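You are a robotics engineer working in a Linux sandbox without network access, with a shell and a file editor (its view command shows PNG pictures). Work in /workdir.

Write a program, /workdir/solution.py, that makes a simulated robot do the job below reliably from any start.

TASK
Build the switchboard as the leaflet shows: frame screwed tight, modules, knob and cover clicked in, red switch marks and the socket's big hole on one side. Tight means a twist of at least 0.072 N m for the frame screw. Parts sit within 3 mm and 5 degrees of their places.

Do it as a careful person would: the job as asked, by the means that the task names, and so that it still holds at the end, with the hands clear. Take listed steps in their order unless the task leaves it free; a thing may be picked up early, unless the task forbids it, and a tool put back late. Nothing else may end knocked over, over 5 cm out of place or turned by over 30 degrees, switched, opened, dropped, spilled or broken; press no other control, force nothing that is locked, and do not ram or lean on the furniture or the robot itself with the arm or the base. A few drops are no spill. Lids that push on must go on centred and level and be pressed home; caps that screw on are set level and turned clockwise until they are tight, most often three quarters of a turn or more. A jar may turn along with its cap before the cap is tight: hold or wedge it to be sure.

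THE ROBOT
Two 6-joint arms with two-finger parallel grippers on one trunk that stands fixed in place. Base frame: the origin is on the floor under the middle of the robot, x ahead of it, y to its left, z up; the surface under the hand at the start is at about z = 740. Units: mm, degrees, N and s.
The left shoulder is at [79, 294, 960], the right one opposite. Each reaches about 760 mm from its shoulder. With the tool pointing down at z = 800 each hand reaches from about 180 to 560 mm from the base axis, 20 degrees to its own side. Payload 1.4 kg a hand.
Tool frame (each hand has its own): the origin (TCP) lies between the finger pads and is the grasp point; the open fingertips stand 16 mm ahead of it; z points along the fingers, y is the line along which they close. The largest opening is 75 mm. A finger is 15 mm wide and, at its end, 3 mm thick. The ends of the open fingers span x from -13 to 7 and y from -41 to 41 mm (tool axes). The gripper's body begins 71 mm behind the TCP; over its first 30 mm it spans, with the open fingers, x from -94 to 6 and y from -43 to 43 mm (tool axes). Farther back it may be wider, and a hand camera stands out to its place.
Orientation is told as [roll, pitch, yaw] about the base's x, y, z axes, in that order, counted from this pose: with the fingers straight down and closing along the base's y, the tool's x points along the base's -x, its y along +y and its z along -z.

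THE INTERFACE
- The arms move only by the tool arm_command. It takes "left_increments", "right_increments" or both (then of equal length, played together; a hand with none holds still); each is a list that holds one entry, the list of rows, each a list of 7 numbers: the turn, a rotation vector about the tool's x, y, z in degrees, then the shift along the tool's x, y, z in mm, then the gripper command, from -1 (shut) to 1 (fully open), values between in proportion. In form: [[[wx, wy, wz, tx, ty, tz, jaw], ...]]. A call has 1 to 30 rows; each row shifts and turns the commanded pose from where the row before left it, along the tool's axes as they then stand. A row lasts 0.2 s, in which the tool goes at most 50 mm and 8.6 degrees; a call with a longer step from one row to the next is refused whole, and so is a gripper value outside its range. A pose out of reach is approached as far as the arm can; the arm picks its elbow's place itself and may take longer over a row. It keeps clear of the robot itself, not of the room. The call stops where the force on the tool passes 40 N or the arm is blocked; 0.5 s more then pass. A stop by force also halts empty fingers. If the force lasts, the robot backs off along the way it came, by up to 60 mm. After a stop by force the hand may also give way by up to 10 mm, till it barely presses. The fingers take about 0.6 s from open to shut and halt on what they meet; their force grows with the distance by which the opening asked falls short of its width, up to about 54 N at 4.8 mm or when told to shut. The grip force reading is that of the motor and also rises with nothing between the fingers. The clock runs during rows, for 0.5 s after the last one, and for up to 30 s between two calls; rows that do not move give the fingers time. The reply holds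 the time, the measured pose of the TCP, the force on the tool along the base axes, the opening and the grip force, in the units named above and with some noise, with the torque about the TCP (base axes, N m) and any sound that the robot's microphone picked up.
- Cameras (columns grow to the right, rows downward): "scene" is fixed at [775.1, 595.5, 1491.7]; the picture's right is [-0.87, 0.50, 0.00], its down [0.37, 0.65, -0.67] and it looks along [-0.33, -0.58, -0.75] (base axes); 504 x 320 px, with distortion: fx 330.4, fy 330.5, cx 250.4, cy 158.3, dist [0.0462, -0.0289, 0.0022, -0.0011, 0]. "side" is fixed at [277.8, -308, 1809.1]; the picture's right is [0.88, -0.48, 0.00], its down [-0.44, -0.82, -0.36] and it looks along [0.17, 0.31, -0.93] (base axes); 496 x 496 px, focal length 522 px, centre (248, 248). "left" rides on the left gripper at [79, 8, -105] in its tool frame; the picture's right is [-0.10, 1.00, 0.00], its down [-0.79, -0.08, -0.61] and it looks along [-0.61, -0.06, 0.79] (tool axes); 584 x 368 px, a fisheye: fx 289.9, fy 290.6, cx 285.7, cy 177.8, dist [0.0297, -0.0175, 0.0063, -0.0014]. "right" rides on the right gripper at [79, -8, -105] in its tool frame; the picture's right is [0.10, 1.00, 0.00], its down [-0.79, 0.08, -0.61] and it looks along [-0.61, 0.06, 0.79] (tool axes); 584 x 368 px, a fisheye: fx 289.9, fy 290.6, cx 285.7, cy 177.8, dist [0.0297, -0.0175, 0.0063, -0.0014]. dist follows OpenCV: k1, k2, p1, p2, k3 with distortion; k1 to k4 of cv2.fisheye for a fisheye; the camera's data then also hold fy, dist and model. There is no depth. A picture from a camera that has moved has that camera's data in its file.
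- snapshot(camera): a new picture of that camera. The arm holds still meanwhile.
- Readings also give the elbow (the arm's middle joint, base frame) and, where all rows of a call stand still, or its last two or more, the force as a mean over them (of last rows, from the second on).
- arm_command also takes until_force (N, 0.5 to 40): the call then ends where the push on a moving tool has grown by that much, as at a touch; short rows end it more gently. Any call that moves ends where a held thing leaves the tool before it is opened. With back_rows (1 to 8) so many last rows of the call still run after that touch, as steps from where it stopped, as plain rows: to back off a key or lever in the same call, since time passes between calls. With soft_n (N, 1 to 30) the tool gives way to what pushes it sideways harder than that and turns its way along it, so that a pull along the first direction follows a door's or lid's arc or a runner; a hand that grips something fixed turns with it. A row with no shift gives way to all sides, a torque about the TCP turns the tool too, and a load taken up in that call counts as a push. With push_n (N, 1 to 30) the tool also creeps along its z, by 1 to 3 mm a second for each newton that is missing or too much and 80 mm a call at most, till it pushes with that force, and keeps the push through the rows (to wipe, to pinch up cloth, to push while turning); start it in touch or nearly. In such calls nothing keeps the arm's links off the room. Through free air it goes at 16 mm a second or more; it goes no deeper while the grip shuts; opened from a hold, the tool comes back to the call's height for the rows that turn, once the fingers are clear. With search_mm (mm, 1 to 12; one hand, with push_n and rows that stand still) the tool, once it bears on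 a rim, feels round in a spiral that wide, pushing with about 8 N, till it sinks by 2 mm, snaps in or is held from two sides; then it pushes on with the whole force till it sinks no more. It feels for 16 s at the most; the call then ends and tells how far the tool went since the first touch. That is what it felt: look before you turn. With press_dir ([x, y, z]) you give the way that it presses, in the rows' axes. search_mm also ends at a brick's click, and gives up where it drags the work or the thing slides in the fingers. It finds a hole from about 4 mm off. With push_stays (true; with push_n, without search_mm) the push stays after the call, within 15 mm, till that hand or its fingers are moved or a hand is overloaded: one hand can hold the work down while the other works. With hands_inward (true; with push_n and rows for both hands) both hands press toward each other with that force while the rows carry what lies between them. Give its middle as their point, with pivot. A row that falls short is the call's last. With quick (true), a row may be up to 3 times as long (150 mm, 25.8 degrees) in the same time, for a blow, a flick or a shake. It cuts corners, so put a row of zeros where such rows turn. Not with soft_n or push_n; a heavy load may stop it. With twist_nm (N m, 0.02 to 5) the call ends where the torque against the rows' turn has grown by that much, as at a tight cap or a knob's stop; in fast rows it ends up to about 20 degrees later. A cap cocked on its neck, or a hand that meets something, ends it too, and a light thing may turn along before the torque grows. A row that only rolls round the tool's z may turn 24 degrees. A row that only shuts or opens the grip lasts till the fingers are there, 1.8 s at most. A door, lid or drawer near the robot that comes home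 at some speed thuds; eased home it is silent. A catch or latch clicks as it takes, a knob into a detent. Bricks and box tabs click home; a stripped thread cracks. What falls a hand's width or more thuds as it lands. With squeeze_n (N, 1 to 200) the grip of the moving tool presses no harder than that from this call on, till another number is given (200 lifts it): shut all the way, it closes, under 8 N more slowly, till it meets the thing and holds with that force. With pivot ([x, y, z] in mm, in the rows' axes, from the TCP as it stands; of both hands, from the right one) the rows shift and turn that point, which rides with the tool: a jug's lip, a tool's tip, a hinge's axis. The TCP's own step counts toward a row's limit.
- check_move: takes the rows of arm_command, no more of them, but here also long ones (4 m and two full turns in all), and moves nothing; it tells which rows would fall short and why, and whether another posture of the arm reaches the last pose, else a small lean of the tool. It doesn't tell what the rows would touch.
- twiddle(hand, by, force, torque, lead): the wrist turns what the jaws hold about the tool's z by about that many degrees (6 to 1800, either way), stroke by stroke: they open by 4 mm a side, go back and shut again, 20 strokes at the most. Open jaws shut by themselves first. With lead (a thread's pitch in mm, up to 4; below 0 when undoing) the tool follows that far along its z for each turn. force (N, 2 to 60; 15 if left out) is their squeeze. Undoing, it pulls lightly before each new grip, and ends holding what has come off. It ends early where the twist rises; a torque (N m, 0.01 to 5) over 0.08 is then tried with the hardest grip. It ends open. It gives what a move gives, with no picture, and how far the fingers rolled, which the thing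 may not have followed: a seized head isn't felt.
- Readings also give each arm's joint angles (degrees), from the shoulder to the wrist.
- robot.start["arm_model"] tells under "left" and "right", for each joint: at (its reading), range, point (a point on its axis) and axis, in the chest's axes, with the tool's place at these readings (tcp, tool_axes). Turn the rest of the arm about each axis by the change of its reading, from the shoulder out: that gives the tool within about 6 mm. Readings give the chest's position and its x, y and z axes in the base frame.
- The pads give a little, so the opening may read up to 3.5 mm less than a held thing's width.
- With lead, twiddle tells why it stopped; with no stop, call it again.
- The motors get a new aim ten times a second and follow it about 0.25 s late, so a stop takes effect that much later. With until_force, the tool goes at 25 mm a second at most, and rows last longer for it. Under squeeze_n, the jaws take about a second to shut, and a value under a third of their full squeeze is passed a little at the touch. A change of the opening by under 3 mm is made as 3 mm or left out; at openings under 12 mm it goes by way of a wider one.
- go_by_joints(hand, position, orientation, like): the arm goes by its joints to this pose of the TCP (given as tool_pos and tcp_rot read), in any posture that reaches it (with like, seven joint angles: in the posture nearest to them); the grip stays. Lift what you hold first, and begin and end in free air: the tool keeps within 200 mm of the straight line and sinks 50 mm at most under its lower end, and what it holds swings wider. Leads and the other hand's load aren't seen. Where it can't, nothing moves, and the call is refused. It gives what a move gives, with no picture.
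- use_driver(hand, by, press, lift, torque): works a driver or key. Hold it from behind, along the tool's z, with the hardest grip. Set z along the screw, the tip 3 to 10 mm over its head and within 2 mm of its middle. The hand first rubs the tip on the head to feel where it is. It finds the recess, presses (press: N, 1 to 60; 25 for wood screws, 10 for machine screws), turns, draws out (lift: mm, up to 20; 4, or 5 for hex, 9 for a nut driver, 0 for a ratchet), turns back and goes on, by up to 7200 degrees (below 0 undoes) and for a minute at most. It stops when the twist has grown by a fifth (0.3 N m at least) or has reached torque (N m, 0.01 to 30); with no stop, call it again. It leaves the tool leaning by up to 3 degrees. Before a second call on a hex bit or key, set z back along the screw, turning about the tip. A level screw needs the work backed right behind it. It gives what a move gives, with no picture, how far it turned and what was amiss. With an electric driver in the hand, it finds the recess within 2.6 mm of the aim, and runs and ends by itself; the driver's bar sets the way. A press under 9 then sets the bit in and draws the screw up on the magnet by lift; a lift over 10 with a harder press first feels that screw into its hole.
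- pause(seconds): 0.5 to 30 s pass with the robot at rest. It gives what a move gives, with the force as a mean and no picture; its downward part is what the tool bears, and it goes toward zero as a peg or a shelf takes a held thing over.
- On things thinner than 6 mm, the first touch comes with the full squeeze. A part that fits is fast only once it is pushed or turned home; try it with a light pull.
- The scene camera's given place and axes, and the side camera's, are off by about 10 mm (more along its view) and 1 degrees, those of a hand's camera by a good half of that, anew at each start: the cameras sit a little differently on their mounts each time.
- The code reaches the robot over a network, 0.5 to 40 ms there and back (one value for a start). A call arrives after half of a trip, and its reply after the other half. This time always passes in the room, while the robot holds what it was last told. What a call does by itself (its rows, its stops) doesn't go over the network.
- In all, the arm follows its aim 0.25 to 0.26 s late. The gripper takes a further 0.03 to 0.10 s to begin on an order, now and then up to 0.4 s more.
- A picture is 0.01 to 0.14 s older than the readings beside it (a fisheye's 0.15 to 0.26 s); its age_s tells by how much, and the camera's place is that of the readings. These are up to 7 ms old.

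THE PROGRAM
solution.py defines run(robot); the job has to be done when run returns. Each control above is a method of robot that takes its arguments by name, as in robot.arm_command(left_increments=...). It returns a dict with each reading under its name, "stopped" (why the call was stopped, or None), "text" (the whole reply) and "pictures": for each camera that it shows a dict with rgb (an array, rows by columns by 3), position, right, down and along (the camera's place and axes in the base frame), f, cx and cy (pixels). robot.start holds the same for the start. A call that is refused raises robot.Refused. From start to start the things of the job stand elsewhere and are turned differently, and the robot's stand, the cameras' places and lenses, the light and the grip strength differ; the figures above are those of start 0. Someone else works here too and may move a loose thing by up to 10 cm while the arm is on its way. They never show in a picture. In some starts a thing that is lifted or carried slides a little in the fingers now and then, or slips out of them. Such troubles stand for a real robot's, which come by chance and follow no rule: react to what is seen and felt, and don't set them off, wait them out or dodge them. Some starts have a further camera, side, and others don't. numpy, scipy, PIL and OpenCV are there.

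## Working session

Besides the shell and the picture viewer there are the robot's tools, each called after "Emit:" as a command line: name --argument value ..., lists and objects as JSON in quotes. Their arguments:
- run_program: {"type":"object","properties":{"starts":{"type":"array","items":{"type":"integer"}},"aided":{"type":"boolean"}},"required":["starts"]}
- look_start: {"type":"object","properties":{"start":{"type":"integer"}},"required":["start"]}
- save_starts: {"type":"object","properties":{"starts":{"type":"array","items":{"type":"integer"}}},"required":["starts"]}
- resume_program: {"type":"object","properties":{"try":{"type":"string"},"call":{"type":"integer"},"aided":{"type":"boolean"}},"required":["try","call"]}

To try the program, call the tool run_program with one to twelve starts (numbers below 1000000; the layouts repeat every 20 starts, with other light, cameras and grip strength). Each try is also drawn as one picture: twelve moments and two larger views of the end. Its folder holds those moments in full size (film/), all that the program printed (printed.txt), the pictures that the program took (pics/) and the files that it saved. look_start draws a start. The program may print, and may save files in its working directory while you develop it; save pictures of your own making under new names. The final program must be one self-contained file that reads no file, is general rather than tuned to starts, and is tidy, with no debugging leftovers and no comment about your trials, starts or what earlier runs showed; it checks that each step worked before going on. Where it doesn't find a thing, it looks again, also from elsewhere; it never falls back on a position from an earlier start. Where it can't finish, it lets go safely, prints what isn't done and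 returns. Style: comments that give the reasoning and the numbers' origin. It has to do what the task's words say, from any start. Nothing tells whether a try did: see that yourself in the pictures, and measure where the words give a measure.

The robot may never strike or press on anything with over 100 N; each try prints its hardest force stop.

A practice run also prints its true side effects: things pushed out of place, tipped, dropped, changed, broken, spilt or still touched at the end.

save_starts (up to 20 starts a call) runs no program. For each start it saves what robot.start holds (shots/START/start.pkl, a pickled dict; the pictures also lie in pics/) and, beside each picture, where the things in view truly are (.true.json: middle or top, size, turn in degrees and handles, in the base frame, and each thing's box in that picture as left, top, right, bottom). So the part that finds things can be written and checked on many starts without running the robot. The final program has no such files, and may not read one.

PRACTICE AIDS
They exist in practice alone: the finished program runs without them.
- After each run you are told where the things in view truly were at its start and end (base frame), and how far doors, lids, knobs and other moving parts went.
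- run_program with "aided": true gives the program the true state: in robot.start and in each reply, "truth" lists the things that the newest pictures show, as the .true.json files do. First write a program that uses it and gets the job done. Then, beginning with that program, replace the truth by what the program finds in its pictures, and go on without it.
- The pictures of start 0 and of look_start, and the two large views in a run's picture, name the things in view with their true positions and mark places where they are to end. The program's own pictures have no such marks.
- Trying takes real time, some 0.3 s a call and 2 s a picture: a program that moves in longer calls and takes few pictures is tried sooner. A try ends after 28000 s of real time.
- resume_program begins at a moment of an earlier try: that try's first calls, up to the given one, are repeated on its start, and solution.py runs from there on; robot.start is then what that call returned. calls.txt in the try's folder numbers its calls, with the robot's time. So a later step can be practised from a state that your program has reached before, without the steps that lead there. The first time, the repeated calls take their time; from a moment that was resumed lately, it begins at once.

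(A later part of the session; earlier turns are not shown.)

```bash
cd /workdir && cat src/50_scene.py
```

```text
# ----------------------------------------------------------------------------
# What is known of the scene
# ----------------------------------------------------------------------------

# The table is at about 740 and the board is 8 mm thick.  An error here is harmless: it is
# taken up by the arms' feet, as all poses are measured against the things on the board.
BOARD_TOP = 748.0
AREA = (250, 800, -600, 600)  # x and y range in which the arms could get at anything
# For each kind: its material, the height of its broad top face, the height of the foot over
# the board, and the turns and the shifts along y after which most of its edges still fit.
Looks = namedtuple('Looks', 'material top foot turns shifts', defaults=(0, (0,), (0,)))
LOOKS = {
    'case': Looks('teal', 39),
    'cover': Looks('teal', 9, 10, (0,), (0, -28, 28)),
    'frame': Looks('dark', FRAME_HEIGHT, 10, (0, 180), (0, -25, 25)),
    'bell': Looks('yellow', CAP_TOP),
    'indicator': Looks('red', CAP_TOP),
    'socket': Looks('white', CAP_TOP, 0, (0, 90, 180, 270)),
    'switch': Looks('white', CAP_TOP, 0, (0, 180)),
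    'dimmer': Looks('grey', CAP_TOP, 0, (0, 90)),
    'knob': Looks('white', 14.3),
    'block': Looks('wood', 7.4),
    'fuse': Looks('dark', CAP_TOP),
}
STANDING = spread(4, 4, 0.2, 0.2, 0.2, 4)  # a thing just found, flat on the board
SLID = spread(2.5, 0.2, 3, 0.7, 6, 0.5)    # a thing that has slid between the pads
# The share of a thing's edges that a picture shows.  Chance gives about 0.2, a thing of a
# like shape up to 0.55.
SEEN, SURELY_SEEN = 0.45, 0.65
LIKE = 0.5  # the least correlation with its expected colours


class Thing:
    def __init__(self, kind, where):
        self.kind, self.shape, self.pose = kind, SHAPES[kind], where
        self.quality = 0.0  # of its fit in the last picture
        self.grip = self.grip_covariance = None  # while held: its pose in the tool frame
        self.home = where   # where it was picked up

    def about_pads(self, covariance):
        """The covariance of its pose for one that holds at the fingertips."""
        lever = carried(pose(apply(inverse(self.grip), FINGER_TIP)), np.eye(4))
        return lever @ covariance @ lever.T

    def hit(self, eye, rays):
        return self.shape.hit(apply(inverse(self.pose), eye), rays @ self.pose[:3, :3])

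    def covers(self, points, margin=0.0):
        """Which points lie over or under the thing."""
        flat = apply(inverse(self.pose), points)[..., :2]
        return (np.abs(flat) < self.shape.most[:2] + margin).all(-1)


def log_colour(rgb):
    """Opponent colours of the logarithm: their differences stay the same in a shadow."""
    return np.log(np.asarray(rgb, np.float32) + 12) @ OPPONENTS.T


def likeness(pictures, thing, scene):
    """The correlation between the pictures and the colours expected on and round the thing."""
    corners = np.array(list(product(*zip(thing.shape.least - 3, thing.shape.most + 3))))
    sums = np.zeros(3)
    for picture in pictures:
        box = picture.project(apply(thing.pose, corners))
        low, high = np.clip([box.min(0), box.max(0)], 0, picture.size)
        gap = max(1.0, np.sqrt(np.prod(high - low) / 5000))
        pixels = np.stack(np.meshgrid(*map(np.arange, low, high, (gap, gap))), -1).reshape(-1, 2)
        pixels = pixels[picture.shows(pixels)]
        rays = picture.rays(pixels)
        distance, material, face = picture.cast(rays, scene)
        own = thing.hit(picture.pose[:3, 3], rays)[0]
        use = np.isinf(distance) | (own <= distance)
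        if (use & np.isfinite(own)).sum() >= 20:
            expected = log_colour(shaded(material[use], face[use]))
            seen = log_colour(sample(picture.rgb, pixels[use]))
            expected, seen = expected - expected.mean(0), seen - seen.mean(0)
            sums += gap ** 2 * np.array([(expected * seen).sum(), norm(expected) ** 2, norm(seen) ** 2])
    return float(sums[0] / np.sqrt(sums[1] * sums[2] + 1e-9))


class Plan:
    """A picture laid out as a map at any height, to search it for outlines."""

    CELL = 2.0

    def __init__(self, picture):
        self.picture, self.maps = picture, {}
        x, y = np.meshgrid(np.arange(*AREA[:2], self.CELL), np.arange(*AREA[2:], self.CELL),
                           indexing='ij')
        self.grid = np.stack([x, y, 0 * x], -1)
        width, height = picture.size
        coarse = np.stack(np.meshgrid(np.arange(0, width, 4.0), np.arange(0, height, 4.0)), -1)
        hand = np.isfinite(picture.hand_distance(picture.rays(coarse.reshape(-1, 2))))
        self.hand = hand.reshape(coarse.shape[:2]).astype(np.float32)
        self.colour = log_colour(cv2.GaussianBlur(picture.rgb, (0, 0), 0.7))

    def at(self, z):
        """The map at that height; what the picture does not show is NaN."""
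        if z not in self.maps:
            pixels = self.picture.project(self.grid + [0, 0, z])
            colour = sample(self.colour, pixels).astype(np.float32)
            colour[~self.picture.shows(pixels) | (sample(self.hand, pixels / 4)[..., 0] > 0.2)] = np.nan
            self.maps[z] = colour
        return self.maps[z]

    def candidates(self, kind, others, count):
        """Merit and pose of places where the colour steps all round as from board to thing."""
        looks, half = LOOKS[kind], SHAPES[kind].most[:2]
        foot = BOARD_TOP + looks.foot
        top, ground = self.at(foot + looks.top), self.at(foot)
        step = log_colour(COLOURS[looks.material]) - log_colour(COLOURS['board'])
        if len(SHAPES[kind].low):
            t = np.linspace(-0.8, 0.8, 5)[:, None]
            normals = np.repeat([(1, 0), (-1, 0), (0, 1), (0, -1)], len(t), 0)
            rim = (normals + np.tile(t, (4, 1)) * np.abs(normals[:, ::-1])) * half
            yaws = np.arange(-90, 90, min(10, np.degrees(4 / half.max())))
        else:
            t = np.linspace(0, 2 * np.pi, 20, endpoint=False)
            normals = np.c_[np.cos(t), np.sin(t)]
            rim, yaws = normals * half, [0]

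        # Until the camera is known, the map's scale may be off by some percent.
        depth = np.maximum(4, 0.07 * np.abs((rim * normals).sum(1)))[:, None]

        def agreement(seen):
            along = seen @ step / norm(step) ** 2
            across = np.linalg.norm(seen - along[..., None] * step, axis=-1) / norm(step)
            return np.clip(2 * along, -0.5, 1) * np.exp(-(across / (0.35 + 0.5 * np.abs(along))) ** 2)

        def merit(cells, yaw):
            rotation = turn((0, 0, yaw))[:2, :2]
            inner, outer = (
                np.rint((rim + side * depth * normals) @ rotation.T / self.CELL).astype(int)
                for side in SIDES)
            inner, outer = (tuple(np.clip(cells[:, None] + offsets, 0, np.array(top.shape[:2]) - 1).T)
                            for offsets in (inner, outer))
            # Toward the camera the thing's side shows, and the board begins at its foot.
            toward = self.picture.pose[:2, 3] - self.grid[inner][..., :2]
            facing = (toward * (normals @ rotation.T)[:, None]).sum(-1) > 0
            good = agreement(top[inner] - np.where(facing[..., None], ground[outer], top[outer]))
            return np.where(np.isnan(good), 0.3, good).mean(0)

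        # Only places that have more of the thing's colour than their surroundings are tried.
        size = half.min() / self.CELL
        shown = np.isfinite(top[..., :1]).astype(np.float32)
        around = cv2.blur(np.nan_to_num(top), (61, 61)) / (cv2.blur(shown, (61, 61))[..., None] + 1e-6)
        tint = np.nan_to_num(np.maximum(agreement(top - around), 0))
        tint = cv2.GaussianBlur(tint, (0, 0), size if half.max() > 100 else size / 2)
        for other in others:
            tint[other.covers(self.grid + [0, 0, foot], 4)] = 0
        stride = 2 if half.max() > 100 else 1
        tint = tint[::stride, ::stride]
        cells = stride * np.argwhere(tint > max(0.1, np.sort(tint, None)[-5000]))
        scores = np.array([merit(cells, yaw) for yaw in yaws]).reshape(len(yaws), -1)
        best, found = scores.max(0), []
        while len(found) < count and len(best) and best.max() > 0.35:
            k = best.argmax()
            near = np.linalg.norm(cells - cells[k], axis=1) * self.CELL < 1.5 * half.min()
            x, y, _ = self.grid[tuple(cells[near & (best > best[k] - 0.04)].T)].mean(0)
            found.append((best[k], upright(x, y, foot, yaws[scores[:, k].argmax()])))
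            best[near] = 0
        return found


def fit_alone(pictures, thing, scene, covariance, prior=None):
    """Fit one thing with the cameras taken as known.  Returns its new covariance."""
    prior = thing.pose if prior is None else prior
    for reach, sigmas in ((5, (2.5, 1.8, 1.3)), (3, (1.0, 0.8, 0.7))):
        outlines = [Outline(picture, thing, scene).search(reach) for picture in pictures]
        posterior = fine_fit(outlines, [thing], [prior], covariance, sigmas)
    matched = np.concatenate([outline.matched() for outline in outlines])
    thing.quality = float(matched.mean()) if len(matched) >= 12 else 0.0
    return posterior


class Scene:
    """The things' poses and the arms' errors, as one Kalman filter fed by the hand cameras."""

    def __init__(self, arms):
        self.arms, self.things = arms, []
        self.slots, self.covariance = {}, np.zeros((0, 0))
        self.last_seen = {}  # for each kind, where one went missing
        for arm in arms:
            self.enter(arm, spread(*ERROR_SIGMAS))

    def enter(self, owner, covariance):
        """Start the bookkeeping on an arm or a thing, or start it afresh."""
        if owner not in self.slots:
            self.slots[owner] = len(self.covariance) + np.arange(len(covariance))
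            self.covariance = np.pad(self.covariance, (0, len(covariance)))
        slot = self.slots[owner]
        self.covariance[slot] = self.covariance[:, slot] = 0
        self.covariance[np.ix_(slot, slot)] = covariance

    def put(self, thing, covariance):
        if thing not in self.things:
            self.things.append(thing)
        self.enter(thing, covariance)
        return thing

    def forget(self, thing):
        self.things.remove(thing)
        self.last_seen[thing.kind] = thing.pose

    def loosen(self, things, covariance):
        """Allow that these things have moved together, along the first one's axes."""
        gains = np.vstack([carried(things[0].pose, thing.pose) for thing in things])
        slot = np.concatenate([self.slots[t] for t in things])
        self.covariance[np.ix_(slot, slot)] += gains @ covariance @ gains.T

    def of_kind(self, kind):
        return [thing for thing in self.things if thing.kind == kind]

    def carry_along(self, arm, tool):
        if arm.held is not None:
            arm.held.pose = tool @ arm.held.grip

    def look(self, arm, picture=None):
        """Take a picture and correct the arm's error and the poses of all that it shows."""
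        picture = picture or arm.picture()
        local, keep = self.slots[arm][LOCAL], arm.nearness(arm.reading)
        arm.error[LOCAL] *= keep
        arm.looked_at = arm.reading
        self.covariance[local] *= keep
        self.covariance[:, local] *= keep
        self.covariance[np.ix_(local, local)] += (1.05 - keep ** 2) * spread(*LOCAL_SIGMAS)
        for each in self.arms:
            self.carry_along(each, each.pose)
        camera_gains = arm.camera_gains()
        priors = {picture: arm.pose @ arm.mount, **{thing: thing.pose for thing in self.things}}

        def link(things):
            """The matrix that takes the filter's state to the camera's and these things' steps."""
            matrix = np.zeros((6 + 6 * len(things), len(self.covariance)))
            matrix[:6, self.slots[arm]] = camera_gains
            for k, thing in enumerate(things, 1):
                matrix[6 * k:6 * k + 6, self.slots[thing]] = np.eye(6)
            covariance = matrix @ self.covariance @ matrix.T
            covariance[:6, :6] += spread(0.4, 0.4, 0.4, 0.15, 0.15, 0.15)  # the arm trembles
            return matrix, covariance

        def outlines(things, gap=2.5):
            self.carry_along(arm, picture.pose @ inverse(arm.mount))
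            found = [Outline(picture, thing, self.things, gap) for thing in things]
            return [outline for outline in found if len(outline.points) >= 30 / gap]

        def blur(found, mover, covariance):
            """By how many pixels the edges may be off."""
            gains = np.vstack([outline.gains_of(mover) for outline in found])
            return np.sqrt(np.mean((gains @ covariance * gains).sum(1)))

        for thing in self.things:
            thing.quality = 0.0
        found = outlines([thing for thing in self.things if thing.grip is None], 5)
        if found:
            covariance = link([])[1]
            for scale in (1.0, 0.4, 0.15):
                if blur(found, picture, covariance * scale) > 1.8:
                    rough_fit(found, picture, covariance * scale)
                    found = outlines([outline.thing for outline in found], 5)
        for outline in found:
            covariance = link([outline.thing])[1][6:, 6:]
            if blur([outline], outline.thing, covariance) > 2.5:
                rough_fit([outline], outline.thing, covariance, 900)
        for reach, sigmas, least in ((6, (3, 2, 1.5, 1), 0.3), (3, (1, 0.8, 0.7), SEEN), (0, (0.7,), 0)):
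            if reach:
                found = [outline.search(reach) for outline in outlines([o.thing for o in found])]
            movers = [picture] + [outline.thing for outline in found]
            matrix, prior = link(movers[1:])
            posterior = fine_fit(found, movers, [priors[m] for m in movers], prior, sigmas)
            for outline in found:
                outline.thing.quality = float(outline.matched().mean())
            found = [outline for outline in found if outline.thing.quality >= least]

        # The fit stands for a measurement; pass it on to all that is correlated with it.
        gain = self.covariance @ matrix.T @ np.linalg.inv(prior)
        change = gain @ np.concatenate([between(priors[m], m.pose) for m in movers])
        self.covariance -= gain @ (prior - posterior) @ gain.T
        self.covariance = (self.covariance + self.covariance.T) / 2
        for each in self.arms:
            each.error += change[self.slots[each]]
        for thing in self.things:
            thing.pose = moved(priors[thing], change[self.slots[thing]])

        tool = picture.pose @ inverse(arm.mount)
        self.carry_along(arm, tool)
        if arm.held is not None:
            self.fit_held(picture, arm.held, tool)
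            self.carry_along(arm, arm.pose)
        return picture

    def fit_held(self, picture, held, tool):
        """See how a thing sits in the fingers.  One camera tells its depth poorly, so it is
        taken to have slid only if that fits clearly better."""
        prior, fits = held.pose, []
        for slid in 0, 1:
            held.pose, covariance = prior, held.grip_covariance + slid * held.about_pads(SLID)
            rough_fit([Outline(picture, held, self.things)], held, covariance, 900 + 1500 * slid)
            covariance = fit_alone([picture], held, self.things, covariance, prior)
            fits.append((held.quality - 0.12 * slid, held.quality, held.pose, covariance))
        _, held.quality, held.pose, covariance = max(fits, key=lambda fit: fit[0])
        if held.quality >= SEEN:
            held.grip, held.grip_covariance = inverse(tool) @ held.pose, covariance

    def spot(self, pictures, wanted, rough=False):
        """Things in the pictures that are not yet in the scene, up to a count for each kind."""
        plans, found = [Plan(picture) for picture in pictures], []
        for kind, count in wanted.items():
            covariance = STANDING + spread(0, 0, 0.2 * LOOKS[kind].foot, 0, 0, 0)
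            if rough:  # the camera's own error shows as a raised or tilted thing
                covariance = spread(10, 10, 15, 3, 3, 3)
            guesses = [guess for plan in plans
                       for guess in plan.candidates(kind, self.things, count + 2)]
            tried = []
            for _, guess in sorted(guesses, key=lambda entry: -entry[0]):
                if len(tried) == count + 2 or any(norm((guess - t)[:3, 3]) < 12 for t in tried):
                    continue
                tried.append(guess)
                for yaw, shift in product(LOOKS[kind].turns, LOOKS[kind].shifts):
                    thing = Thing(kind, moved(guess, (0, shift, 0, 0, 0, yaw)))
                    scene = self.things + [thing]
                    outlines = [Outline(picture, thing, scene, 4) for picture in pictures]
                    if rough_fit(outlines, thing, covariance, 1500) > 0.1:
                        fit_alone(pictures, thing, scene, covariance)
                    if thing.quality >= SURELY_SEEN:
                        like = likeness(pictures, thing, scene)
                        found += [(thing.quality + like, thing)] * (like >= LIKE)
        spotted = []
        for _, thing in sorted(found, key=lambda entry: -entry[0]):
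            if (sum(other.kind == thing.kind for other in spotted) < wanted[thing.kind]
                    and not any(other.covers(thing.pose[:3, 3]) or thing.covers(other.pose[:3, 3])
                                for other in spotted)):
                spotted.append(thing)
        return spotted

    def missing(self, wanted):
        counts = {kind: count - len(self.of_kind(kind)) for kind, count in wanted.items()}
        return {kind: count for kind, count in counts.items() if count > 0}

    def search(self, pictures, wanted):
        """Add those of the wanted things, a count for each kind, that the pictures show."""
        for thing in self.spot(pictures, self.missing(wanted)) if self.missing(wanted) else ():
            self.put(thing, spread(3, 3, 0.2 + 0.15 * LOOKS[thing.kind].foot, 0.2, 0.2, 2))

    def search_case(self, arm, picture):
        """The case comes first, as the cameras are located by it.  It lies between rails."""
        for case in self.spot([picture], {'case': 1}, rough=True):
            flat = upright(*case.pose[:2, 3], BOARD_TOP, yaw_of(case.pose))
            picture.pose, case.pose = flat @ inverse(case.pose) @ picture.pose, flat
            self.put(case, spread(0.1, 0.1, 0.1, 0.02, 0.02, 0.02))
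            self.put(Thing('rails', flat), spread(1, 1, 0.1, 0.1, 0.1, 0.3))
            self.loosen(self.things, spread(20, 20, 0, 0, 0, 4))
            self.look(arm, picture)
```

```bash
cd /workdir && cat src/60_handling.py
```

```text
# ----------------------------------------------------------------------------
# Finding, picking, inserting and pressing
# ----------------------------------------------------------------------------

SMALL_THINGS = {'fuse': 1, 'indicator': 1, 'switch': 4, 'bell': 1, 'dimmer': 1, 'socket': 1,
                'knob': 1, 'block': 1}
LONG_THINGS = {'frame': 1, 'cover': 1}
# Places of the left tool, mirrored for the right one, from which its camera overlooks that
# half of the table, with an opening each: the fingers then hide something else every time.
VIEWS = ((440, 80, 920, 75), (450, 170, 910, 40), (460, 280, 910, 75), (560, 280, 855, 10))
MORE_VIEWS = ((540, 150, 870, 75), (470, 370, 915, 10), (330, 300, 920, 75), (330, 100, 920, 10))
LEANS = range(0, 55, 5)  # a leaning hand reaches farther: 4 mm a degree
HEADROOM = 20.0  # over the highest part; the arm hangs up to 9 mm under its aim
TOUCH = 10.0     # mm of lead: about 3 N more than friction takes
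PRESSES = (6, 10, 14, 17, 20, 23, 26, 28, 30, 32)  # N; a push fit takes up to about 25
GIVE = 0.3       # mm a newton: how a latch and the arm's links yield
TRIES = 6

# How far things move unseen, in mm and degrees along and about their own axes.
NUDGED = spread(4, 4, 0, 0, 0, 3)            # a loose thing since it was last seen
GRIPPED = spread(0.4, 0.2, 0.4, 0.7, 3, 0.5)  # about the pads, as they close
LET_GO = spread(1.5, 1.5, 1.5, 2, 2, 2)
JOSTLED = spread(0.7, 0.7, 0, 0, 0, 0.2)     # the case has play between its rails


def grasp(x, y, z, lean, yaw=0.0):
    """The tool's pose on a thing, with the middle between the fingertips at that point."""
    axes = hand_axes(lean, yaw)
    return pose(np.array([x, y, z]) - axes @ FINGER_TIP, axes)


def either_way(x, y, z):
    """Grasps for a thing that may lie either way round, the most upright ones first."""
    return [upright(0, 0, 0, yaw) @ grasp(x, y, z, lean) for lean in LEANS for yaw in (0, 180)]


def distance(first, second):
    return norm(first[:3, 3] - second[:3, 3])


def lowest(arm, tool):
    """The height of the lowest point of the fingers and of what they hold."""
    points = [FINGER_TIP]
    if arm.held is not None:
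        points += list(apply(arm.held.grip, arm.held.shape.corners))
    return apply(tool, points)[:, 2].min()


class Handling:
    """What the two arms can do with the things of the scene."""

    def __init__(self, robot):
        self.robot = robot
        self.left, self.right = self.arms = Arm(robot, 'left'), Arm(robot, 'right')
        self.scene = Scene(self.arms)
        self.built = []  # the parts that are in the case

    def one(self, kind):
        return self.scene.of_kind(kind)[0]

    def nearer_first(self, place):
        """The arms; the nearer one reaches better, is stiffer and presses harder."""
        return sorted(self.arms, key=lambda arm: norm(place[:3, 3] - arm.chain.points[0]))

    # -- getting about

    def travel_height(self):
        tops = [apply(thing.pose, thing.shape.corners)[:, 2].max()
                for thing in self.scene.things if thing.grip is None]
        return max([BOARD_TOP + 45] + tops) + HEADROOM

    def go(self, arm, goal):
        """Rise, go across, and come down on goal."""
        arm.parked = False
        way = [arm.pose, goal]
        gaps = [self.travel_height() - lowest(arm, tool) for tool in way]
        way = [arm.drawn_in(raised(tool, gap)) for tool, gap in zip(way, gaps) if gap > 3]
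        for tool in way + [goal]:
            # A light arm that sticks for a moment is taken for blocked; it gets a second go.
            if arm.move(tool)['stopped'] and arm.move(tool, pace=16)['stopped']:
                raise Trouble(f'the {arm.name} arm was stopped: {arm.reply["stopped"]}')

    def park(self, arm):
        if not arm.parked:
            self.go(arm, pose((300, arm.side * 330, 930), hand_axes(0)))
            arm.parked = True

    def travel(self, arm, goal):
        """Go there with the other arm out of the way."""
        self.park(self.left if arm is self.right else self.right)
        self.go(arm, goal)

    def close_in(self, arm, goal, heights):
        """Come down on a goal, which is asked for anew after a look from each height."""
        self.travel(arm, arm.drawn_in(raised(goal(), heights[0] + 8)))
        for height in heights:
            arm.nudge(raised(goal(), height))
            arm.rest()
            self.scene.look(arm)

    def creep(self, arm, goal, heights):
        """Come down through these heights over goal; a touch on the way ends it."""
        for height in heights:
            if arm.nudge(raised(goal, height))['stopped'] or arm.lead > TOUCH:
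                return

    def look_again(self, arm):
        """Look after the hand has been at the case."""
        self.scene.loosen([self.one('case'), *self.built], JOSTLED)
        return self.scene.look(arm)

    def withdraw(self, arm, height=25):
        arm.rise(height)
        self.look_again(arm)

    # -- finding

    def stand_over(self, arm, x, y, z, opening):
        """Bring the tool there, as upright as the arm's reach allows."""
        lean = next((lean for lean in LEANS
                     if arm.joints_for(pose((x + 15, y, z), hand_axes(lean))) is not None), 35)
        arm.open_to(opening)
        self.travel(arm, arm.drawn_in(pose((x, y, z), hand_axes(lean))))
        arm.rest()

    def survey(self):
        """Look over the board with both hands, and find the things and the cameras' errors."""
        pictures = []
        for arm in self.right, self.left:
            first = Picture(self.robot.start['pictures'][arm.name])
            first.width, own = self.robot.start[f'{arm.name}_grip_width'], []
            for x, y, z, opening in VIEWS:
                self.stand_over(arm, x, arm.side * y, z, opening)
                picture = arm.picture()
                own.append(picture)
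                if len(own) <= 2:
                    arm.mount = fit_mount([first] + own, arm.given_mount)
                    picture.pose, picture.mount = arm.pose @ arm.mount, arm.mount
                if self.scene.things:
                    self.scene.look(arm, picture)
                else:
                    self.scene.search_case(arm, picture)
                if self.scene.things:
                    self.scene.search([picture], SMALL_THINGS)
                    pictures.append(self.scene.look(arm, picture))
        if not self.scene.things:
            raise Trouble('the case is not to be seen')
        self.scene.search(pictures, LONG_THINGS)

    def search(self, wanted, near=None):
        """Look from one place after another, first near a given one, till nothing is missing."""
        views = [(arm, x, arm.side * y, z, opening) for arm in self.arms
                 for x, y, z, opening in VIEWS + MORE_VIEWS]
        if near is not None:
            x, y = near[:2, 3]
            views.sort(key=lambda view: norm(np.array(view[1:3]) - [x - 40, y]))
        pictures = []
        for view in views:
            if not self.scene.missing(wanted):
                return
            self.stand_over(*view)
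            pictures.append(self.scene.look(view[0]))
            self.scene.search(pictures[-3:], wanted)
        if self.scene.missing(wanted):
            raise Trouble(f'not to be seen: {", ".join(self.scene.missing(wanted))}')

    def loose(self, kind):
        """The loose thing of that kind that is nearest to the case."""
        counts = {**SMALL_THINGS, **LONG_THINGS}
        if kind in counts:
            self.search({kind: counts[kind]}, self.scene.last_seen.get(kind))
        things = [thing for thing in self.scene.of_kind(kind) if thing not in self.built]
        if not things:
            raise Trouble(f'no loose {kind} is to be seen')
        return min(things, key=lambda thing: distance(thing.pose, self.one('case').pose))

    # -- picking and placing

    def choose(self, arms, grips, *places):
        """The first grip, and an arm, with which a thing is reached at all these places, with
        room to come down on them from above."""
        for grip in grips:
            for arm in arms:
                if all(arm.has_room(raised(place @ grip, height))
                       for place in places for height in (0, 50)):
                    return arm, grip
        raise Trouble('no arm reaches both the part and its place')

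    def pick(self, arm, thing, grip, width, play=GRIPPED):
        """Take a thing that is that wide at the grip, and see how it sits in the fingers."""
        arm.open_to(width + 15)
        self.scene.loosen([thing], NUDGED * (0.1 if thing.kind == 'screw' else 1))
        self.travel(arm, arm.drawn_in(raised(thing.pose @ grip, 53)))
        for height in 45, 20:
            arm.nudge(raised(thing.pose @ grip, height))
            arm.rest()
            self.scene.look(arm)
            if thing.quality < SEEN:
                self.scene.forget(thing)
                raise Trouble(f'the {thing.kind} is no longer where it was')
        self.creep(arm, thing.pose @ grip, (12, 6, 3, 1, 0))
        off = between(grip, inverse(thing.pose) @ arm.pose)
        if norm(off[:3]) > 5:
            raise Trouble(f'the fingers met something over the {thing.kind}')
        arm.grip(0, squeeze_n=200)
        if not width - 4.5 < arm.width < width + 2:
            raise Trouble(f'the fingers closed to {arm.width} mm on the {thing.kind}')
        # The pads centre the thing between them and turn it square to their faces.
        arm.hold(thing, inverse(moved(grip, off * [1, 0, 1, 0, 1, 0])), play)
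        arm.rise(25)
        self.scene.look(arm)

    def release(self, arm, more=10):
        """Stop pushing, and open by that much."""
        thing = arm.held
        arm.ease()
        arm.let_go()
        self.scene.put(thing, LET_GO)
        arm.grip(arm.width + more)

    def feel_around(self, arm, point):
        """Slide a point of the tool over a rim under a light push, in a spiral out and back.
        The tool trails its aim by some millimetres, so it circles less widely than that."""
        middle = arm.pushing(raised(arm.aim, arm.lead - 3), 1.5, point)
        t = np.linspace(0, 1, 60)
        radius, phase = 4.5 * np.sin(np.pi * t) ** 0.7, 2 * np.pi * 7.5 * t
        arm.send([pose((x, y, 0)) @ middle
                  for x, y in zip(radius * np.cos(phase), radius * np.sin(phase))])

    def sink(self, arm, rim, depth):
        """Lower the held thing, feeling for the way if it meets something.  Returns whether its
        foot has got that deep under rim."""
        goal = rim @ inverse(arm.held.grip)

        def height():
            return between(rim, arm.pose @ arm.held.grip)[2]

        beyond = -depth - 1.5
        self.creep(arm, goal, [*np.arange(beyond, height() - 2, 1.8)[::-1], beyond])
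        if height() > -depth:
            arm.ease()
            arm.nudge(raised(goal, height()))
            self.feel_around(arm, arm.held.grip[:3, 3])
            self.creep(arm, goal, (beyond, beyond))
        return height() < -depth

    def insert(self, arm, rim):
        """Bring the held thing's foot 3 mm into the opening whose mouth is at rim()."""
        thing = arm.held

        def goal():
            return rim() @ inverse(thing.grip)

        self.close_in(arm, goal, (24, 12))
        for _ in range(TRIES):
            if self.sink(arm, rim(), 3):
                return
            arm.ease()
            arm.rise(17)
            arm.nudge(raised(goal(), 11))
            arm.rest()
            self.look_again(arm)
        raise Trouble(f'the {thing.kind} does not go in')

    # -- pressing

    def bear_down(self, arm, point, most):
        """Push straight down at that point of the tool, harder and harder until something
        snaps, and ease off again."""
        start = base = raised(arm.aim, max(0.0, arm.lead - 3))
        first, snaps, last = apply(arm.pose, point), arm.snaps, 0
        for force in (force for force in PRESSES if force <= most):
            # The aim follows the tool as it sinks, and counters its drift to the side.
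            gone = apply(arm.pose, point) - first
            start = pose(-0.7 * gone * [1, 1, 0]) @ start
            base = raised(start, gone[2])
            aim = arm.pushing(raised(base, -GIVE * (force - last)), force, point)
            last = force
            if arm.send(arm.line(arm.aim, aim, 8) + [aim, aim])['stopped']:
                return
            if arm.snaps > snaps:
                break
        arm.send(arm.line(arm.aim, raised(base, GIVE * last), 16))

    def touch(self, where, opening=0, across=False):
        """Set the fingertips on where(), side by side along its y or, if across, along its x.
        At a lean of 15 degrees they lie under the soft wrist, and a push does not bend it."""
        arm = self.nearer_first(where())[0]
        tips = [grasp(0, 0, 0, lean, -90 * arm.side * across) for lean in LEANS if lean >= 15]
        tip = self.choose([arm], tips, where())[1]
        arm.open_to(opening)
        self.close_in(arm, lambda: where() @ tip, (12,))
        self.creep(arm, where() @ tip, (6, 3, 1, -1))
        return arm

    # -- when a step has gone wrong

    def put_back(self, arm):
        """Return the held thing to where it was picked up."""
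        thing = arm.held
        self.close_in(arm, lambda: thing.home @ inverse(thing.grip), (30, 18))
        if thing.kind == 'screw':  # it stands in a hole of the block
            self.insert(arm, lambda: raised(thing.home, SHAPES['block'].most[2]))
        self.creep(arm, thing.home @ inverse(thing.grip), (12, 8, 5, 3, 1.5, 0))
        self.release(arm)

    def clear_hands(self):
        """Leave both hands empty and in free air."""
        for arm in self.arms:
            if arm.held is not None and arm.has_lost():
                self.scene.forget(arm.let_go())
            if arm.held is not None:
                arm.ease()
                arm.rise(20)
                self.put_back(arm)
            if not arm.parked:
                arm.ease()
                arm.grip(min(WIDE_OPEN, arm.width + 10))
                arm.rise(30)
```

```bash
cd /workdir && cat src/70_job.py
```

```text
# ----------------------------------------------------------------------------
# The leaflet's steps
# ----------------------------------------------------------------------------

# The modules in the leaflet's order, and the middles of their slots along the frame.
LAYOUT = [('fuse', 125), ('indicator', 100), ('switch', 75), ('switch', 50), ('switch', 25),
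          ('switch', 0), ('bell', -25), ('dimmer', -62.5), ('socket', -112.5)]
CASE_RIM = 40.0
SCREW_DEPTH = 12.5  # a loose screw sinks this far into the frame, and then has 5 mm to go
STROKE = 210.0      # degrees; the wrist rolls 118 each way
STROKES = 24        # at a pitch of 0.8 mm, the 5 mm take eleven
TWIST = 0.09        # N m: a quarter more than tight.  The hardest grip slips at about 0.14
ATTEMPTS = 4

ASKEW = spread(0.6, 0.4, 3, 1, 3, 0.5)       # a module that is part way in its slot
SEATED = spread(0.5, 0.5, 0.5, 0.4, 0.4, 0.3)


class Job(Handling):
    def steps(self):
        """What is to be done, in order.  A step that went wrong can be taken again."""
        screws = [('left', 1), ('right', -1)]
        steps = [('finding the parts', self.survey), ('seating the frame', self.seat_frame)]
        steps += [(f'setting the {name} screw', partial(self.set_screw, side))
                  for name, side in screws]
        steps += [(f'tightening the {name} screw', partial(self.tighten, side))
                  for name, side in screws]
        for number, (kind, y) in enumerate(LAYOUT, 1):
            steps += [(f'setting the {kind} in slot {number}', partial(self.set_module, kind, y)),
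                      (f'clicking in the {kind} in slot {number}', partial(self.click_module, y))]
        return steps + [('setting the knob', self.set_knob), ('clicking the knob on', self.click_knob),
                        ('setting the cover', self.set_cover), ('clicking the cover on', self.click_cover)]

    def attempt(self, name, step):
        for _ in range(ATTEMPTS):
            try:
                step()
                return True
            except (Trouble, self.robot.Refused) as trouble:
                print(f'Trouble with {name}: {trouble}')
            self.recover()
        return False

    def recover(self):
        """Clear the hands; if that goes wrong too, it is tried again from where it got to."""
        for _ in range(ATTEMPTS):
            try:
                return self.clear_hands()
            except (Trouble, self.robot.Refused) as trouble:
                print(f'Trouble with clearing the hands: {trouble}')
        for arm in self.arms:
            if arm.held is not None:
                self.release(arm)

    def on_frame(self, x, y, z):
        """A place on the frame, that far over its top."""
        return self.one('frame').pose @ pose((x, y, FRAME_HEIGHT + z))

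    def mount(self, arm, where, covariance):
        """Let go of the held thing, which is expected there, and look at it from above."""
        thing = arm.held
        self.release(arm)
        thing.pose = where
        self.scene.put(thing, covariance)
        self.built.append(thing)
        self.withdraw(arm)

    # -- the frame and its screws

    def seat_frame(self):
        frame, case = self.loose('frame'), self.one('case')
        flip = 180 * (abs(between(case.pose, frame.pose)[5]) > 90)

        def place(z):
            return case.pose @ upright(0, 0, z, flip)

        # The fingers go into the slots beside the middle one and close on its two ribs.
        arm, grip = self.choose(self.nearer_first(frame.pose), either_way(-3, 0, 0.5),
                                frame.pose, place(BOSS_TOP))
        self.pick(arm, frame, grip, 27.4)
        self.insert(arm, lambda: place(CASE_RIM))
        self.creep(arm, place(BOSS_TOP) @ inverse(frame.grip), (1, 0))
        self.mount(arm, place(BOSS_TOP), spread(1, 1, 2, 1, 2, 0.4))
        corners = apply(inverse(place(BOSS_TOP)) @ frame.pose, frame.shape.corners)
        if frame.quality < SEEN or np.abs(corners - frame.shape.corners).max() > 3:
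            self.built.remove(frame)
            raise Trouble('the frame does not lie flat in the case')

    def hole(self, side):
        """The mouth of a screw hole, turned as the base frame is."""
        mouth = self.on_frame(0, side * HOLE_Y, 0)
        return mouth @ upright(0, 0, 0, -yaw_of(mouth))

    def set_screw(self, side):
        # The screws are too small to be searched for, but they stand in a block.
        if len(self.scene.of_kind('screw')) == sum(part.kind == 'screw' for part in self.built):
            block = self.loose('block').pose
            for y in 20, -20:
                self.scene.put(Thing('screw', upright(*apply(block, (0, y, 0)))),
                               spread(1, 1, 0.5, 1, 1, 0.1))
        screw = self.loose('screw')
        arm, grip = self.choose(self.nearer_first(screw.pose),
                                [grasp(-1.5, 0, 14.5, lean) for lean in LEANS],
                                screw.pose, self.hole(side))
        self.pick(arm, screw, grip, 9)
        self.insert(arm, lambda: self.hole(side))
        # Under the frame comes the hole in the case; feeling for it draws the frame in line.
        self.sink(arm, self.hole(side), SCREW_DEPTH - 2)
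        self.mount(arm, raised(self.hole(side), -SCREW_DEPTH), spread(0.5, 0.5, 2, 1, 1, 0.1))

    def tighten(self, side):
        """Turn the screw by its head.  The screwdriver is too long for the arms to stand it on
        the far screw, and the fingers give twice the twist that is needed."""
        screw = min(self.scene.of_kind('screw'), key=lambda s: distance(s.pose, self.hole(side)))
        arm = self.nearer_first(screw.pose)[0]
        away = self.hole(side)[:3, 3] - arm.chain.points[0]
        middle = np.degrees(np.arctan2(away[1], away[0]))
        first, last = middle + STROKE / 2, middle - STROKE / 2

        def tool(yaw, z):
            return raised(self.hole(side) @ upright(0, 0, 0, yaw) @ grip, z)

        def arc(start, end, z, pace=7.8):
            return [tool(yaw, z) for yaw in np.linspace(start, end, int(abs(end - start) / pace) + 2)]

        grips = [grasp(-1.5, 0, 0, lean) for lean in LEANS]
        grip = next((grip for grip in grips if all(
            arm.has_room(raised(self.hole(side) @ upright(0, 0, 0, yaw) @ grip, 25), 8)
            for yaw in np.linspace(first, last, 9))), grips[-1])

        # Looks from three sides tell how the tool swerves as the wrist rolls.
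        arm.open_to(22)
        self.close_in(arm, lambda: tool(last, 0), (25,))
        for start, end in (last, middle), (middle, first):
            arm.sweep(arc(start, end, 25))
            arm.rest()
            self.scene.look(arm)
        self.creep(arm, tool(first, 0), (12, 6))
        turns = stops = 0
        for _ in range(STROKES):
            # The seated head is 4 mm high, and the pads ride up off it unless they are kept
            # on the frame.  A stop on twist is checked by a slow, short stroke.
            self.creep(arm, tool(first, 0), (2, 0.7))
            arm.sweep([tool(first, 0)] * 2, push=3)
            arm.grip(0, squeeze_n=200)
            stroke = arc(first, first - 70, 0, 3) if stops else arc(first, last, 0)
            stopped = arm.sweep(stroke, push=3, twist_nm=TWIST)['stopped'] or ''
            held = arm.width > 6
            turns += held and not stops
            stops = stops + 1 if held and 'torque' in stopped else 0
            arm.ease()
            arm.grip(22)
            gap = between(self.hole(side), screw.pose)[2] + SCREW_SHANK
            if gap < 2.5 and (stops >= 2 or turns >= STROKES - 6):
                return self.withdraw(arm)
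            now = between(tool(middle, 0), arm.pose)[3:] @ tool(middle, 0)[2, :3] + middle
            arm.sweep(arc(now, first, 3))
            arm.rest()
            self.scene.loosen([screw], spread(0.1, 0.1, 0.7, 0.1, 0.1, 0.1))
            self.look_again(arm)
        raise Trouble('the screw does not come tight on the frame')

    # -- the push fits

    def click(self, seat, spot, opening=0, across=False):
        """Press the last part that was set until it snaps in at seat().  spot() gives the place
        to press on, along the frame's axes."""
        part = self.built[-1]
        for attempt in range(ATTEMPTS):
            place = spot()
            arm = self.touch(lambda: upright(*self.on_frame(*place)[:3, 3]), opening, across)
            snaps = arm.snaps
            self.bear_down(arm, FINGER_TIP, PRESSES[-1] if attempt else 28)
            snapped = arm.snaps > snaps
            part.pose = raised(seat(), 0 if snapped else 1.5)
            self.scene.put(part, SEATED if snapped else ASKEW)
            self.withdraw(arm)
            # A part that sits low and level after more than any catch takes went in unheard.
            off = between(seat(), part.pose)
            level = part.quality >= SEEN and norm(off[:3]) < 3 and norm(off[3:5]) < 2
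            if snapped or (level and attempt):
                return
        raise Trouble(f'the {part.kind} does not snap in')

    def slot(self, y, module):
        """Where a module's foot belongs.  Marks and big hole all face the frame's +x."""
        seat = self.on_frame(0, y, -CORE_HEIGHT)
        keyed = module.kind in ('switch', 'socket')
        return seat @ upright(0, 0, 0, 180 * (not keyed and abs(between(seat, module.pose)[5]) > 90))

    def set_module(self, kind, y):
        module = self.loose(kind)

        def rim():
            return raised(self.slot(y, module), CORE_HEIGHT)

        # The fingers hold the cap by its long sides, as the latches are on the ends.
        arm, grip = self.choose(self.nearer_first(module.pose), either_way(-2, 0, 22.5),
                                module.pose, rim())
        self.pick(arm, module, grip, 2 * module.shape.most[1])
        self.insert(arm, rim)
        # The latches meet the frame at a depth of 6 mm.  Pushed in from the grip they enter
        # together, where a fingertip would wedge the module with one latch in.
        self.creep(arm, rim() @ inverse(module.grip), (-6,))
        self.bear_down(arm, module.grip[:3, 3], 17)
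        self.mount(arm, raised(rim(), -12), ASKEW)

    def click_module(self, y):
        module = self.built[-1]
        dimmer = module.kind == 'dimmer'  # the fingers stand either side of its shaft

        def spot():
            # A module that sits askew is pressed nearer to its high end.
            along = np.clip(4 * np.degrees(module.pose[2, 0]), -14, 14)
            top = CAP_TOP if dimmer else module.shape.most[2]
            return apply(inverse(self.on_frame(0, 0, 0)) @ module.pose, (along, 0, top))

        self.click(lambda: self.slot(y, module), spot, 14 * dimmer)

    def knob_seat(self):
        foot = apply(self.one('dimmer').pose, (0, 0, CAP_TOP + 1))
        return upright(*foot, yaw_of(self.one('knob').pose))

    def set_knob(self):
        knob = self.loose('knob')

        def rim():
            return raised(self.knob_seat(), SHAPES['dimmer'].most[2] - CAP_TOP - 0.5)

        arm, grip = self.choose(self.nearer_first(knob.pose), either_way(-2, 0, 3.5),
                                knob.pose, rim())
        self.pick(arm, knob, grip, 28)
        self.insert(arm, rim)
        self.sink(arm, rim(), 5)
        self.mount(arm, raised(self.knob_seat(), 1.5), spread(0.5, 0.5, 1.5, 1, 1, 0.1))

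    def click_knob(self):
        knob = self.one('knob')
        self.click(self.knob_seat, lambda: apply(inverse(self.on_frame(0, 0, 0)) @ knob.pose,
                                                 (0, 0, knob.shape.most[2])), 8)

    def cover_seat(self):
        seat = self.on_frame(0, 0, 0)
        return seat @ upright(0, 0, 0, 180 * (abs(between(seat, self.one('cover').pose)[5]) > 90))

    def cover_offsets(self):
        """How far the two ends of the cover lie beside their places, along the frame's axes."""
        ends = np.array([(0, side * COVER_END, 0) for side in SIDES])
        onto_frame = inverse(self.on_frame(0, 0, 0))
        return (apply(onto_frame @ self.one('cover').pose, ends)
                - apply(onto_frame @ self.cover_seat(), ends))[:, :2]

    def set_cover(self):
        cover = self.loose('cover')

        def goal():
            return self.cover_seat() @ inverse(cover.grip)

        # The cover is wider than the jaws, but light enough to be held by a strip at its end.
        grips = [upright(0, 0, 0, yaw) @ grasp(-12, side * COVER_END, 2.5, lean)
                 for lean in LEANS for yaw in (0, 180) for side in SIDES]
        arm, grip = self.choose(self.arms, grips, cover.pose, self.cover_seat())
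        self.pick(arm, cover, grip, 28.3, spread(0.4, 0.3, 0.4, 3, 3, 1))
        self.close_in(arm, goal, (40, 26, 15))
        # The finger in the window meets the modules at a height of 7.5 mm.  From there the
        # cover drops, so it must be within the millimetre that its window has to spare.
        for _ in range(3):
            self.creep(arm, goal(), (12, 10))
            for _ in range(TRIES):
                self.creep(arm, goal(), (9,))
                self.scene.carry_along(arm, arm.pose)
                if np.abs(self.cover_offsets()).max() < 0.6:
                    break
            arm.rest()
            self.scene.look(arm)
            if np.abs(self.cover_offsets()).max() < 0.8:
                break
        self.mount(arm, raised(cover.pose, 1 - between(self.cover_seat(), cover.pose)[2]),
                   spread(1, 1, 1, 0.4, 1, 0.4))

    def click_cover(self):
        # The catches are at the middle: the open fingers stand on both long strips there.
        self.click(self.cover_seat, lambda: (0, 0, COVER_TOP + 1), 60, across=True)


def run(robot):
    job = Job(robot)
    steps = job.steps()
    try:
        while steps and job.attempt(*steps[0]):
            steps.pop(0)
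    finally:
        job.recover()
        for arm in job.arms:
            job.attempt(f'parking the {arm.name} arm', partial(job.park, arm))
        if steps:
            print('Not done: ' + '; '.join(name for name, _ in steps) + '.')
        else:
            print('The switchboard is built.')
```

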